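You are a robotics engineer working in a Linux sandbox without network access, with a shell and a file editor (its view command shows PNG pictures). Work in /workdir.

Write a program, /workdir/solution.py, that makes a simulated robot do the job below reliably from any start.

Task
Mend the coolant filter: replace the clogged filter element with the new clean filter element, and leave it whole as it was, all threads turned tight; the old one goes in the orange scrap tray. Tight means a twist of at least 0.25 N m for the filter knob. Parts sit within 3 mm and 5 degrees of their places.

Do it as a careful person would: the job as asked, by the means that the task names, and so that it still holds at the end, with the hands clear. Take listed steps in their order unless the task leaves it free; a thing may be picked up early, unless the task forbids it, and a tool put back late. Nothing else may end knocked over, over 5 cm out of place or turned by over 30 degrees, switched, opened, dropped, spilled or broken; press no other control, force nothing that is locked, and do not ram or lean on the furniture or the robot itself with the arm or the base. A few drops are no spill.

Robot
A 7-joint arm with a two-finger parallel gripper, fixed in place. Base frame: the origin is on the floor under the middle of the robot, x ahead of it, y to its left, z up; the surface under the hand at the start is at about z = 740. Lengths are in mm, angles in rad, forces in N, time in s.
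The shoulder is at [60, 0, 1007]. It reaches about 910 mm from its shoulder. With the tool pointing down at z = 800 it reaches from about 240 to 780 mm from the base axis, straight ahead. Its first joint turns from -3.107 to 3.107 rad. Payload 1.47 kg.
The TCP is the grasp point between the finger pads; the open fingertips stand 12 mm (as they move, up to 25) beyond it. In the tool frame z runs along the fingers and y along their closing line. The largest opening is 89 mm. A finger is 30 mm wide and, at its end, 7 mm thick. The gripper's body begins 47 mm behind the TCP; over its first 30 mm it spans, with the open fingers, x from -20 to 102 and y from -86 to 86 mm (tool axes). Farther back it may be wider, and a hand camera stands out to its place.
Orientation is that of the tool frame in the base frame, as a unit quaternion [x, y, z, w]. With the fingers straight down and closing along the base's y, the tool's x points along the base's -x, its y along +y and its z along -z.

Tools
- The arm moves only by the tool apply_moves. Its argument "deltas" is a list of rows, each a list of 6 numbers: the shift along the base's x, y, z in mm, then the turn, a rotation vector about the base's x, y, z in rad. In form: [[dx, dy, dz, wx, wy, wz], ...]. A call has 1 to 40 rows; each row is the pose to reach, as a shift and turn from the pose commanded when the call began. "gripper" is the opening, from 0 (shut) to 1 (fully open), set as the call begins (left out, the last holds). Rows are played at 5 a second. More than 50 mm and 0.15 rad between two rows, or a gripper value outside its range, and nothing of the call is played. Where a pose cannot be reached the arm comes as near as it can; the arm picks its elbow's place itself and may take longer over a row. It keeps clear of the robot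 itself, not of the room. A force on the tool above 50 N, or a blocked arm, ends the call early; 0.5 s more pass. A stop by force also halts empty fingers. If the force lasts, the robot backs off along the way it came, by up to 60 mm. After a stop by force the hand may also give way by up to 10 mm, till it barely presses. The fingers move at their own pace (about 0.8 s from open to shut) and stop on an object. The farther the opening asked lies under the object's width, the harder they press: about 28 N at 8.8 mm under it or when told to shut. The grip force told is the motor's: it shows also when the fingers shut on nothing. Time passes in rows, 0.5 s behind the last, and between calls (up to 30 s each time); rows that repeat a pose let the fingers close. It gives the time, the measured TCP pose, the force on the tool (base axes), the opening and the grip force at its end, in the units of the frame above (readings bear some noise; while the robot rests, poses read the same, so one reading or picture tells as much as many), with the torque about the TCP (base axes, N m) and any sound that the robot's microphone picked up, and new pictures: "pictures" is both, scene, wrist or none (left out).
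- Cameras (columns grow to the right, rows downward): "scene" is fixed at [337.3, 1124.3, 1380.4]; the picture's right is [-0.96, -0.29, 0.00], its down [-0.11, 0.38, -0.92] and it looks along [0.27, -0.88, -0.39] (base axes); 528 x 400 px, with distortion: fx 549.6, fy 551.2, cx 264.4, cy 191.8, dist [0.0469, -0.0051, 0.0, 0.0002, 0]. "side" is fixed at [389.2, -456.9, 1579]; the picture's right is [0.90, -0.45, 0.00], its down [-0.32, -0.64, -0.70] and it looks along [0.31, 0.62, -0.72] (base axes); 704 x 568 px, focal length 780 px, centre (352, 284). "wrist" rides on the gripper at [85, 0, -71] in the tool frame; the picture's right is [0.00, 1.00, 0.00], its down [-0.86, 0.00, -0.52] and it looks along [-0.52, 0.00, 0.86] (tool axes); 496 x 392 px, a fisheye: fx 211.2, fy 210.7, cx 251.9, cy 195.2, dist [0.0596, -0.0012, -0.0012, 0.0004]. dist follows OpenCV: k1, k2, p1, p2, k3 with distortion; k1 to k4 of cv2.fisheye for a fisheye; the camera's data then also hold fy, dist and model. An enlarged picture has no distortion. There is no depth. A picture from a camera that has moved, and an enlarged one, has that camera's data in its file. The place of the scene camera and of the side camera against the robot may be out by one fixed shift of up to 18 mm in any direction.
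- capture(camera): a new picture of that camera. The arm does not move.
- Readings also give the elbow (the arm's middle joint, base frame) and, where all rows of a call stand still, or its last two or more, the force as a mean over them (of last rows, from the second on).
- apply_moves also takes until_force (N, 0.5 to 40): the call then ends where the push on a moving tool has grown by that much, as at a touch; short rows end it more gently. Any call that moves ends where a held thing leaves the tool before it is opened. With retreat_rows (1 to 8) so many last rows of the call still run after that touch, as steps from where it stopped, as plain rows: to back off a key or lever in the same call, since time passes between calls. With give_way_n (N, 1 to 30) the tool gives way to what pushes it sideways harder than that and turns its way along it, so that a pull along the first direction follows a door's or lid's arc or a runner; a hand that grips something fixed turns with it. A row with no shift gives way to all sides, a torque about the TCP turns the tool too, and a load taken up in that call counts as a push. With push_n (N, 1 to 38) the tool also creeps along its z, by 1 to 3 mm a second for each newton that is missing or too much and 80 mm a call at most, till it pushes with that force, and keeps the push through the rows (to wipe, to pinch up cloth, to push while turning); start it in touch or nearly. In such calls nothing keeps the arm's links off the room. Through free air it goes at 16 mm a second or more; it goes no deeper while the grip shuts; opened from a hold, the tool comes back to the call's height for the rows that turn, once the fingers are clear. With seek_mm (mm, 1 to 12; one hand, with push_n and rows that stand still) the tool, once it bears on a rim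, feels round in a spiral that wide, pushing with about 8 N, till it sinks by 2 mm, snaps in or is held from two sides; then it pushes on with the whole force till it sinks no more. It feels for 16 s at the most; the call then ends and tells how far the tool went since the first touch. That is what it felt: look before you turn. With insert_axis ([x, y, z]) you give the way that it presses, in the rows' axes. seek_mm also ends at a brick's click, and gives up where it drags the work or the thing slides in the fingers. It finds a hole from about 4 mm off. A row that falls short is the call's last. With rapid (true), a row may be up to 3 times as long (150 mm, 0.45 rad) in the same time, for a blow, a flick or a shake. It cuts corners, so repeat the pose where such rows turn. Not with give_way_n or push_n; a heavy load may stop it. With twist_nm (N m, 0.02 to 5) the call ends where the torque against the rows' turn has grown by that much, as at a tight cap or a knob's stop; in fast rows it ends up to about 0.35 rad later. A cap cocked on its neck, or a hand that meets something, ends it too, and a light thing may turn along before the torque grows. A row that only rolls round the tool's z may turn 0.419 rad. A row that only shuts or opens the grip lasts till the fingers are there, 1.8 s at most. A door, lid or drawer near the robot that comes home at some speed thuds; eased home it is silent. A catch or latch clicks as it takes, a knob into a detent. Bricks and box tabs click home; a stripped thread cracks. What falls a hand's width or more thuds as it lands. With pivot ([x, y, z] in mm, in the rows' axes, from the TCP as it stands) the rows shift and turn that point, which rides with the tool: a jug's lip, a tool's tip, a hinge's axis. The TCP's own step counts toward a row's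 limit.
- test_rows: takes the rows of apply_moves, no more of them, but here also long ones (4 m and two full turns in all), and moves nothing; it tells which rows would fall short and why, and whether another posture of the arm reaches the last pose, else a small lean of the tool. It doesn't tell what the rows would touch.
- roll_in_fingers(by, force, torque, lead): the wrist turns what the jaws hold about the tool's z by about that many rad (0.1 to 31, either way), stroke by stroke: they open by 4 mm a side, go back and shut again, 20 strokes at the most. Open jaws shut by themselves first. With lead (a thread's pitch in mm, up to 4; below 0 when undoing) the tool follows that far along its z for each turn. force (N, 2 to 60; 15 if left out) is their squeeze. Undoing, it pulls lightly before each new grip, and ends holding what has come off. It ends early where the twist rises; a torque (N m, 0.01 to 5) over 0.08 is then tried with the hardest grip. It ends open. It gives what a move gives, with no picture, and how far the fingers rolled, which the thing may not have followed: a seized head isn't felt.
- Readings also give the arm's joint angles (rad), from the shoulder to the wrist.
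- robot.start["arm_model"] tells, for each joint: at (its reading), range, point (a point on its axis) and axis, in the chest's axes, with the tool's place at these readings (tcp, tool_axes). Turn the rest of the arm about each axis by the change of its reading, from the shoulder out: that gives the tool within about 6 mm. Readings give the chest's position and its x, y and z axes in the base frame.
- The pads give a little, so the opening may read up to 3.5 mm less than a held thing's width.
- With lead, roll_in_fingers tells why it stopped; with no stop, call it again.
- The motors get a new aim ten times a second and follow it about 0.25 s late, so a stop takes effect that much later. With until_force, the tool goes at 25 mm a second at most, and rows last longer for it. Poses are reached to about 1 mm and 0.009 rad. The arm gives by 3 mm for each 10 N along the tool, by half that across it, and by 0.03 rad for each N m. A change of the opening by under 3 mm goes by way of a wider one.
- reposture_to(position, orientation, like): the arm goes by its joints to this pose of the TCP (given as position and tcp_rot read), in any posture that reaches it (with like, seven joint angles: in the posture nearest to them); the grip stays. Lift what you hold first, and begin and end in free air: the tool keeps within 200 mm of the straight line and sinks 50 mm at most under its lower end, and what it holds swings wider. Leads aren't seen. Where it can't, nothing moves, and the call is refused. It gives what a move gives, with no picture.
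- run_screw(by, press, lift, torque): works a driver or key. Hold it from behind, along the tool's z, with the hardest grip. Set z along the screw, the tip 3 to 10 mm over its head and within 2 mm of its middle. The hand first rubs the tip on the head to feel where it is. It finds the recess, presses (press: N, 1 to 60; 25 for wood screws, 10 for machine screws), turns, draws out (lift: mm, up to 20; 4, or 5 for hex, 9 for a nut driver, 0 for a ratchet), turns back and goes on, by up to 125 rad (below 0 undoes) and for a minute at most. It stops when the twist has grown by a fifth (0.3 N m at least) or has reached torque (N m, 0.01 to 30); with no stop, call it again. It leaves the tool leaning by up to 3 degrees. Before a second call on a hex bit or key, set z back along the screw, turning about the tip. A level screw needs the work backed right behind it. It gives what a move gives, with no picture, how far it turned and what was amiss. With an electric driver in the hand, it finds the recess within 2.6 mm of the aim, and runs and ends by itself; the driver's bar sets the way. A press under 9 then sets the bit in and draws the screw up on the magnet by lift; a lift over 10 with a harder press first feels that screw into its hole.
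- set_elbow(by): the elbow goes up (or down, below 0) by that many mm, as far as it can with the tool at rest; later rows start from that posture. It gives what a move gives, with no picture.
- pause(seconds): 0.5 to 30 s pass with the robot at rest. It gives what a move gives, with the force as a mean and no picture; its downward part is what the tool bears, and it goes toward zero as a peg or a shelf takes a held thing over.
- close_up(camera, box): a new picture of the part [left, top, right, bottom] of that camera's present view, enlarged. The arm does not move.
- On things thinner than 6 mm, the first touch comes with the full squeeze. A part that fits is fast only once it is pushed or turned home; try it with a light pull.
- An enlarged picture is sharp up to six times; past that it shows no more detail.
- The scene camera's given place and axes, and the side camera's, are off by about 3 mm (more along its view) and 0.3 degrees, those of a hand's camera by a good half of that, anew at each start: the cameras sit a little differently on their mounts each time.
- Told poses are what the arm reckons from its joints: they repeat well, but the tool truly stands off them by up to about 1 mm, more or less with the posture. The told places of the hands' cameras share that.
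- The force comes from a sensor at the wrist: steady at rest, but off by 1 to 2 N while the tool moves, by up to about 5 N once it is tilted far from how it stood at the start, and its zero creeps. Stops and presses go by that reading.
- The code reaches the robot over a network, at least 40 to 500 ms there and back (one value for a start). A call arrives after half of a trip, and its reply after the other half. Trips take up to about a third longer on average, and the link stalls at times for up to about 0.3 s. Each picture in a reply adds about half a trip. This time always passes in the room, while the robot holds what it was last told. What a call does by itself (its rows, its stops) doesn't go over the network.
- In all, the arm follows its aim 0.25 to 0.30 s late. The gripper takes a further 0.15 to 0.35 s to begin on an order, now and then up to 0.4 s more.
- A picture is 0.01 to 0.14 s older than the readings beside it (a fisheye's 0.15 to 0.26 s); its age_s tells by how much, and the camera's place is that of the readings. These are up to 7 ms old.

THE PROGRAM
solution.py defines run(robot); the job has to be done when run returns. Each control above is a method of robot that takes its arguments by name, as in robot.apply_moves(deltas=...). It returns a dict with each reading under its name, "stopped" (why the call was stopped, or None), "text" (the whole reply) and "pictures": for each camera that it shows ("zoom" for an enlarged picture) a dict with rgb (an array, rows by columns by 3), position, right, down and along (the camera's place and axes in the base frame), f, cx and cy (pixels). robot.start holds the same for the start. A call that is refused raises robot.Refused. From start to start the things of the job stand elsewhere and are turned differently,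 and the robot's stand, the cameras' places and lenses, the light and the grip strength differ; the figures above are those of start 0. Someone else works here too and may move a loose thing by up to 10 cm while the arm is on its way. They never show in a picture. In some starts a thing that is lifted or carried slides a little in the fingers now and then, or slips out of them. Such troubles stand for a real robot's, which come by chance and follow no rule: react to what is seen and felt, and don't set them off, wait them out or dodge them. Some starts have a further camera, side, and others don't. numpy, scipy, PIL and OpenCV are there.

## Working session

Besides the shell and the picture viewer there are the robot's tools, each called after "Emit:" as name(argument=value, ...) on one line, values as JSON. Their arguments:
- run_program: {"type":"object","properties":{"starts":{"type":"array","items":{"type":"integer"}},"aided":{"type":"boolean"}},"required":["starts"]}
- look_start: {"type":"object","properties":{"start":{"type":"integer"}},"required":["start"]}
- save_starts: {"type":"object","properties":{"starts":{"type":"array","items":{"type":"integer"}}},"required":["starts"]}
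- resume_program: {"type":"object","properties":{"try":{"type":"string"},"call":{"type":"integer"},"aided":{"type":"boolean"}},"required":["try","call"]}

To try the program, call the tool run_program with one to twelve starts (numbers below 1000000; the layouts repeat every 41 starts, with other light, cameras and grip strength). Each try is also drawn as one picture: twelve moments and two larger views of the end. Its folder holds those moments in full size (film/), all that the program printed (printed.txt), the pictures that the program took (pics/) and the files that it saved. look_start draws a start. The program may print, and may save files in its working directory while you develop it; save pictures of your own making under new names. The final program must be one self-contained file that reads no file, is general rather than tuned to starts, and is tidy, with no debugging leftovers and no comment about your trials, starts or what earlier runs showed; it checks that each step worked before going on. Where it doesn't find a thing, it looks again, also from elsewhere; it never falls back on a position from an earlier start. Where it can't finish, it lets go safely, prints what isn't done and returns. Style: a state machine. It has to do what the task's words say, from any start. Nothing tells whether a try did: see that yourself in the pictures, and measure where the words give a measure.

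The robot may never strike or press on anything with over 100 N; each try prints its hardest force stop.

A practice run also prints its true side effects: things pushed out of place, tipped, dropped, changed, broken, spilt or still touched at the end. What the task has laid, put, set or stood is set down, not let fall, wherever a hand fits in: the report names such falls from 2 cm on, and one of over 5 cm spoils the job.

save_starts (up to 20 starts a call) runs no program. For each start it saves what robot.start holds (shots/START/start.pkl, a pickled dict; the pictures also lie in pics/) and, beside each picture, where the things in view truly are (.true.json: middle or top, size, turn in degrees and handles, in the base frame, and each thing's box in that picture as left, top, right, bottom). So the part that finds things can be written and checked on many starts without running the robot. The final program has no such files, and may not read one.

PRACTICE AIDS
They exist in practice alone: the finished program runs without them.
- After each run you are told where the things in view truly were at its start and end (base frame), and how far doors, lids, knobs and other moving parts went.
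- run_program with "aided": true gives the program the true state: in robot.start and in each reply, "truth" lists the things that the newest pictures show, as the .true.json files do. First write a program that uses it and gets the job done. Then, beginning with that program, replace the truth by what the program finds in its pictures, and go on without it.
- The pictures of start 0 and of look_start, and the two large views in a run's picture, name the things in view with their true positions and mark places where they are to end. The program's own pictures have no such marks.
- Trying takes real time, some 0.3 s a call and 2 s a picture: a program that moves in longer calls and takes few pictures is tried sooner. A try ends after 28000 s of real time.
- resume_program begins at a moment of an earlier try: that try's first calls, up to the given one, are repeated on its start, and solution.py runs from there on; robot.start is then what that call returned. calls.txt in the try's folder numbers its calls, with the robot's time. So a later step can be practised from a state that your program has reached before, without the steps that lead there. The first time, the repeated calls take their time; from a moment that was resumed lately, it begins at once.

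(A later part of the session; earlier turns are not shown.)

Emit:
run_program(starts=[2115,2116,2117,2118,2119,73519,184402,295871,406233,617948,728064,939517])

```text
start 2115: the program ran to its end; ended at 757 s after 232 calls; force stops 0; side effects: none; picture: runs/044_start2115/film.png
truly, at the start (base frame, mm): clean filter element middle [517.0, -154.0, 775.0], turned 166.0 degrees; filter bowl middle [680.0, 30.0, 817.0], turned -90.0 degrees; filter knob middle [679.0, 30.0, 873.0], turned -90.0 degrees; orange scrap tray top [615.0, 264.0, 744.0], turned -99.0 degrees; scrap tray middle [615.0, 264.0, 757.0], turned -99.0 degrees
truly, at the end (base frame, mm): clean filter element middle [680.0, 31.0, 811.0], turned -170.0 degrees; filter bowl middle [680.0, 31.0, 817.0], turned -101.0 degrees; filter knob middle [679.0, 29.0, 873.0], turned -49.0 degrees; clogged filter element middle [616.0, 268.0, 779.0], turned -63.0 degrees; orange scrap tray top [615.0, 264.0, 744.0], turned -99.0 degrees
Done: the element is changed, the old one is in the tray, the knob bears 0.42 N m.

start 2116: the program ran to its end; ended at 771 s after 255 calls; force stops 0; side effects: none; picture: runs/044_start2116/film.png
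truly, at the start (base frame, mm): clean filter element middle [429.0, 133.0, 775.0], turned 14.0 degrees; filter bowl middle [630.0, 130.0, 817.0], turned -90.0 degrees; filter knob middle [629.0, 130.0, 873.0], turned -90.0 degrees; orange scrap tray top [574.0, 360.0, 744.0], turned -119.0 degrees
truly, at the end (base frame, mm): clean filter element middle [630.0, 131.0, 811.0], turned 9.0 degrees; filter bowl middle [630.0, 131.0, 817.0], turned -101.0 degrees; filter knob middle [630.0, 129.0, 873.0], turned -21.0 degrees; clogged filter element middle [579.0, 360.0, 779.0], turned -74.0 degrees; orange scrap tray top [574.0, 360.0, 744.0], turned -119.0 degrees
Done: the element is changed, the old one is in the tray, the knob bears 0.50 N m.

start 2117: the program ran to its end; ended at 781 s after 243 calls; force stops 0; side effects: none; picture: runs/044_start2117/film.png
truly, at the start (base frame, mm): clean filter element middle [609.0, -263.0, 775.0], turned -144.0 degrees; filter bowl middle [630.0, 30.0, 817.0], turned -90.0 degrees; filter knob middle [629.0, 30.0, 873.0], turned -90.0 degrees; orange scrap tray top [509.0, 170.0, 744.0], turned -68.0 degrees; scrap tray middle [509.0, 170.0, 757.0], turned -68.0 degrees
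truly, at the end (base frame, mm): clean filter element middle [630.0, 31.0, 811.0], turned -118.0 degrees; filter bowl middle [630.0, 31.0, 817.0], turned -82.0 degrees; filter knob middle [629.0, 29.0, 873.0], turned -31.0 degrees; clogged filter element middle [509.0, 170.0, 779.0], turned -63.0 degrees; orange scrap tray top [509.0, 170.0, 744.0], turned -68.0 degrees; scrap tray middle [509.0, 170.0, 757.0], turned -68.0 degrees
Done: the element is changed, the old one is in the tray, the knob bears 0.64 N m.

start 2118: the program ran to its end; ended at 652 s after 233 calls; force stops 0; side effects: none; picture: runs/044_start2118/film.png
truly, at the start (base frame, mm): clean filter element middle [743.0, -119.0, 775.0], turned -170.0 degrees; filter bowl middle [730.0, 30.0, 817.0], turned -90.0 degrees; filter knob middle [729.0, 30.0, 873.0], turned -90.0 degrees; orange scrap tray top [672.0, 304.0, 744.0], turned -55.0 degrees
truly, at the end (base frame, mm): clean filter element middle [730.0, 30.0, 811.0], turned -159.0 degrees; filter bowl middle [731.0, 30.0, 817.0], turned -100.0 degrees; filter knob middle [729.0, 29.0, 873.0], turned -31.0 degrees; clogged filter element middle [673.0, 310.0, 779.0], turned -62.0 degrees; orange scrap tray top [672.0, 304.0, 744.0], turned -55.0 degrees
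Done: the element is changed, the old one is in the tray, the knob bears 0.59 N m.

start 2119: the program ran to its end; ended at 697 s after 238 calls; force stops 0; side effects: none; picture: runs/044_start2119/film.png
truly, at the start (base frame, mm): clean filter element middle [673.0, -111.0, 775.0], turned 107.0 degrees; filter bowl middle [630.0, 80.0, 817.0], turned -90.0 degrees; filter knob middle [629.0, 80.0, 873.0], turned -90.0 degrees; orange scrap tray top [561.0, 241.0, 744.0], turned -69.0 degrees
truly, at the end (base frame, mm): clean filter element middle [631.0, 80.0, 811.0], turned 117.0 degrees; filter bowl middle [631.0, 80.0, 817.0], turned -98.0 degrees; filter knob middle [630.0, 79.0, 873.0], turned -20.0 degrees; clogged filter element middle [560.0, 241.0, 779.0], turned -68.0 degrees; orange scrap tray top [561.0, 241.0, 744.0], turned -69.0 degrees
Done: the element is changed, the old one is in the tray, the knob bears 0.49 N m.

start 73519: the program ran to its end; ended at 659 s after 237 calls; force stops 0; side effects: none; picture: runs/044_start73519/film.png
truly, at the start (base frame, mm): clean filter element middle [692.0, -54.0, 775.0], turned 111.0 degrees; filter bowl middle [630.0, 130.0, 817.0], turned -90.0 degrees; filter knob middle [629.0, 130.0, 873.0], turned -90.0 degrees; orange scrap tray top [586.0, 370.0, 744.0], turned -116.0 degrees
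truly, at the end (base frame, mm): clean filter element middle [631.0, 130.0, 811.0], turned 125.0 degrees; filter bowl middle [630.0, 131.0, 817.0], turned -87.0 degrees; filter knob middle [630.0, 129.0, 873.0], turned -17.0 degrees; clogged filter element middle [583.0, 370.0, 779.0], turned -74.0 degrees; orange scrap tray top [586.0, 370.0, 744.0], turned -116.0 degrees
Done: the element is changed, the old one is in the tray, the knob bears 0.50 N m.

start 184402: the program ran to its end; ended at 779 s after 240 calls; force stops 0; side effects: none; picture: runs/044_start184402/film.png
truly, at the start (base frame, mm): clean filter element middle [429.0, 133.0, 775.0], turned 14.0 degrees; filter bowl middle [630.0, 130.0, 817.0], turned -90.0 degrees; filter knob middle [629.0, 130.0, 873.0], turned -90.0 degrees; orange scrap tray top [574.0, 360.0, 744.0], turned -119.0 degrees
truly, at the end (base frame, mm): clean filter element middle [630.0, 131.0, 811.0], turned 10.0 degrees; filter bowl middle [630.0, 130.0, 817.0], turned -94.0 degrees; filter knob middle [630.0, 129.0, 873.0], turned 21.0 degrees; clogged filter element middle [575.0, 357.0, 779.0], turned -73.0 degrees; orange scrap tray top [574.0, 360.0, 744.0], turned -119.0 degrees
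Done: the element is changed, the old one is in the tray, the knob bears 0.45 N m.

start 295871: the program ran to its end; ended at 758 s after 253 calls; force stops 0; side effects: none; picture: runs/044_start295871/film.png
truly, at the start (base frame, mm): clean filter element middle [566.0, -49.0, 775.0], turned 84.0 degrees; filter bowl middle [630.0, 130.0, 817.0], turned -90.0 degrees; filter knob middle [629.0, 130.0, 873.0], turned -90.0 degrees; orange scrap tray top [456.0, 244.0, 744.0], turned -102.0 degrees
truly, at the end (base frame, mm): clean filter element middle [630.0, 131.0, 811.0], turned 100.0 degrees; filter bowl middle [630.0, 131.0, 817.0], turned -110.0 degrees; filter knob middle [630.0, 129.0, 873.0], turned 14.0 degrees; clogged filter element middle [457.0, 247.0, 779.0], turned -74.0 degrees; orange scrap tray top [456.0, 244.0, 744.0], turned -102.0 degrees; scrap tray middle [456.0, 244.0, 757.0], turned -102.0 degrees
Done: the element is changed, the old one is in the tray, the knob bears 0.46 N m.

start 406233: the program ran to its end; ended at 826 s after 250 calls; force stops 0; side effects: none; picture: runs/044_start406233/film.png
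truly, at the start (base frame, mm): clean filter element middle [489.0, 82.0, 775.0], turned -140.0 degrees; filter bowl middle [630.0, 80.0, 817.0], turned -90.0 degrees; filter knob middle [629.0, 80.0, 873.0], turned -90.0 degrees; orange scrap tray top [645.0, 328.0, 744.0], turned -103.0 degrees
truly, at the end (base frame, mm): clean filter element middle [630.0, 81.0, 811.0], turned -142.0 degrees; filter bowl middle [630.0, 81.0, 817.0], turned -91.0 degrees; filter knob middle [630.0, 79.0, 873.0], turned -22.0 degrees; clogged filter element middle [649.0, 328.0, 779.0], turned -69.0 degrees; orange scrap tray top [645.0, 328.0, 744.0], turned -103.0 degrees
Done: the element is changed, the old one is in the tray, the knob bears 0.42 N m.

start 617948: the program ran to its end; ended at 683 s after 251 calls; force stops 0; side effects: none; picture: runs/044_start617948/film.png
truly, at the start (base frame, mm): clean filter element middle [539.0, 8.0, 775.0], turned -146.0 degrees; filter bowl middle [680.0, 130.0, 817.0], turned -90.0 degrees; filter knob middle [679.0, 130.0, 873.0], turned -90.0 degrees; orange scrap tray top [746.0, 379.0, 744.0], turned -74.0 degrees
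truly, at the end (base frame, mm): clean filter element middle [681.0, 130.0, 811.0], turned -133.0 degrees; filter bowl middle [680.0, 131.0, 817.0], turned -93.0 degrees; filter knob middle [680.0, 129.0, 873.0], turned -21.0 degrees; clogged filter element middle [746.0, 378.0, 779.0], turned -135.0 degrees; orange scrap tray top [746.0, 379.0, 744.0], turned -74.0 degrees
Could not start the knob on its thread: the fingers have not closed on the knob, or on more than it
Done: the element is changed, the old one is in the tray, the knob bears 0.46 N m.

start 728064: the program ran to its end; ended at 675 s after 252 calls; force stops 0; side effects: none; picture: runs/044_start728064/film.png
truly, at the start (base frame, mm): clean filter element middle [743.0, -119.0, 775.0], turned -170.0 degrees; filter bowl middle [730.0, 30.0, 817.0], turned -90.0 degrees; filter knob middle [729.0, 30.0, 873.0], turned -90.0 degrees; orange scrap tray top [672.0, 304.0, 744.0], turned -55.0 degrees
truly, at the end (base frame, mm): clean filter element middle [730.0, 30.0, 811.0], turned -150.0 degrees; filter bowl middle [730.0, 30.0, 817.0], turned -108.0 degrees; filter knob middle [729.0, 29.0, 873.0], turned -29.0 degrees; clogged filter element middle [671.0, 304.0, 779.0], turned -63.0 degrees; orange scrap tray top [672.0, 304.0, 744.0], turned -55.0 degrees
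Could not put the bowl back: a move was stopped: stopped in row 9: the held thing left the tool; the commanded pose is now the measured one
Done: the element is changed, the old one is in the tray, the knob bears 0.51 N m.

start 939517: the program ran to its end; ended at 688 s after 249 calls; force stops 0; side effects: none; picture: runs/044_start939517/film.png
truly, at the start (base frame, mm): clean filter element middle [444.0, -83.0, 775.0], turned -170.0 degrees; filter bowl middle [680.0, -20.0, 817.0], turned -90.0 degrees; filter knob middle [679.0, -20.0, 873.0], turned -90.0 degrees; orange scrap tray top [565.0, 181.0, 744.0], turned -99.0 degrees
truly, at the end (base frame, mm): clean filter element middle [681.0, -20.0, 811.0], turned -153.0 degrees; filter bowl middle [680.0, -20.0, 817.0], turned -77.0 degrees; filter knob middle [679.0, -21.0, 873.0], turned -35.0 degrees; clogged filter element middle [565.0, 183.0, 779.0], turned -58.0 degrees; orange scrap tray top [565.0, 181.0, 744.0], turned -99.0 degrees; scrap tray middle [565.0, 181.0, 757.0], turned -99.0 degrees
Done: the element is changed, the old one is in the tray, the knob bears 0.56 N m.
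```

View /workdir/runs/044_start728064/film.png

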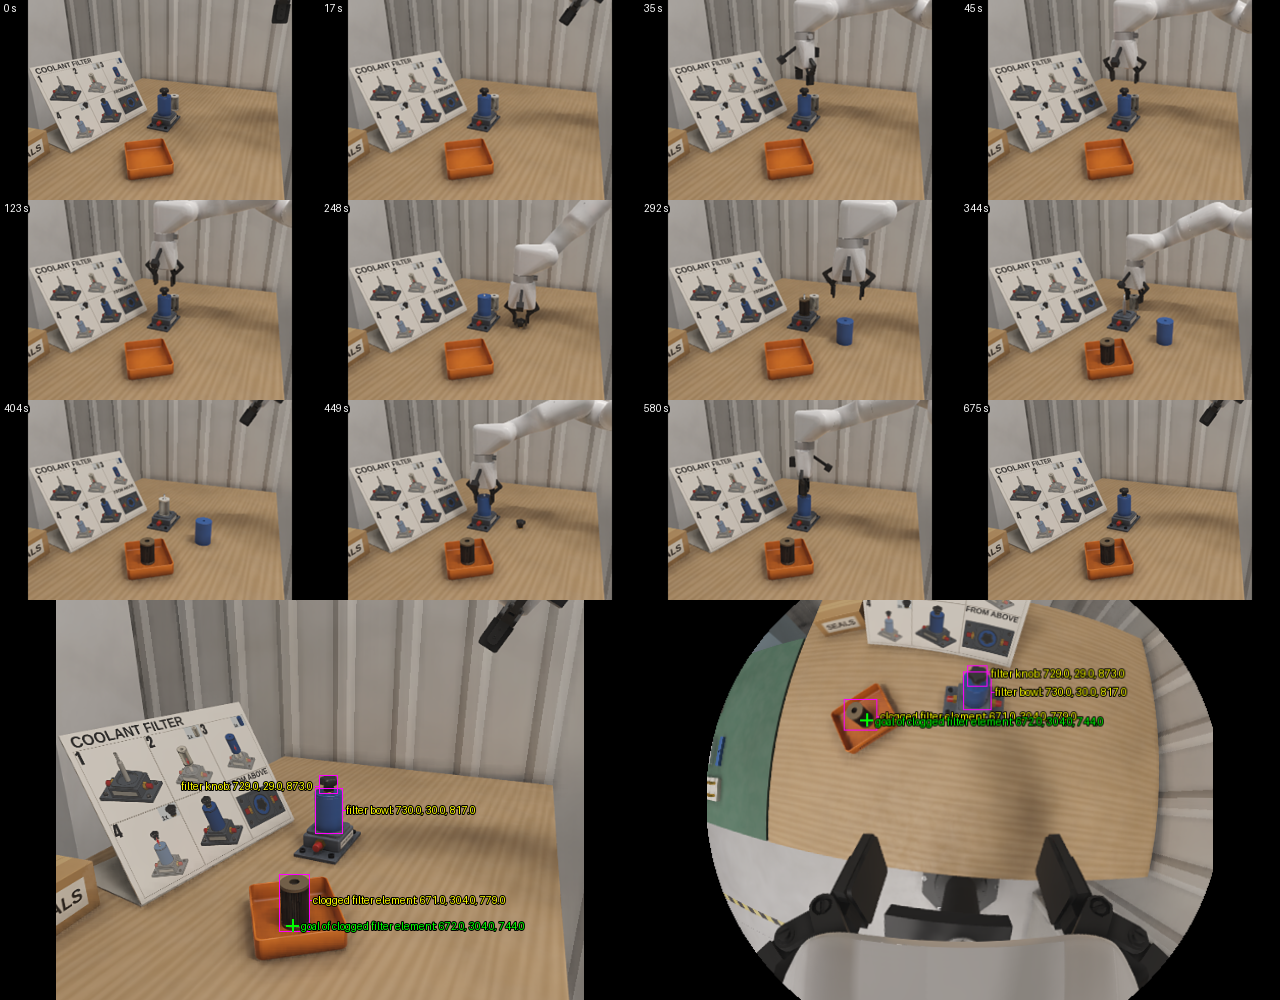

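```bash
cd /workdir && cmp solution.py runs/044_start939517/solution.py && echo same; ls -d runs/04[1-4]_* | wc -l; grep -l "^Done" runs/04[1-4]_*/printed.txt | wc -l; echo slips; grep -c "slipped\|left the tool" runs/04[1-4]_*/printed.txt | grep -v ":0"; echo other; grep "Could" runs/04[1-4]_*/printed.txt | grep -v "slipped\|left the tool"; grep -ho "bears [0-9.]*" runs/04[1-4]_*/printed.txt | sort | sed -n '1p;$p'
```

```text
same
48
47
slips
runs/041_start2082/printed.txt:1
runs/041_start2090/printed.txt:1
runs/042_start2098/printed.txt:1
runs/042_start2102/printed.txt:1
runs/043_start2103/printed.txt:1
runs/043_start2104/printed.txt:1
runs/043_start2108/printed.txt:1
runs/043_start2111/printed.txt:1
runs/044_start728064/printed.txt:1
other
runs/042_start2100/printed.txt:Could not fit the clean element: the clean element is not between the fingers
runs/042_start2101/printed.txt:Could not start the knob on its thread: the knob's thread has not caught
runs/042_start2101/printed.txt:Could not start the knob on its thread: the knob has shifted in the fingers
runs/043_start2106/printed.txt:Could not start the knob on its thread: the fingers have not closed on the knob, or on more than it
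runs/043_start2111/printed.txt:Could not lift off the bowl: the bowl is nowhere to be seen
runs/043_start2111/printed.txt:Could not lift off the bowl: the bowl is nowhere to be seen
runs/043_start2111/printed.txt:Could not lift off the bowl: the bowl is nowhere to be seen
runs/043_start2112/printed.txt:Could not start the knob on its thread: the fingers have not closed on the knob, or on more than it
runs/043_start2112/printed.txt:Could not start the knob on its thread: the arm fell short of a pose
runs/044_start617948/printed.txt:Could not start the knob on its thread: the fingers have not closed on the knob, or on more than it
bears 0.42
bears 0.64
```

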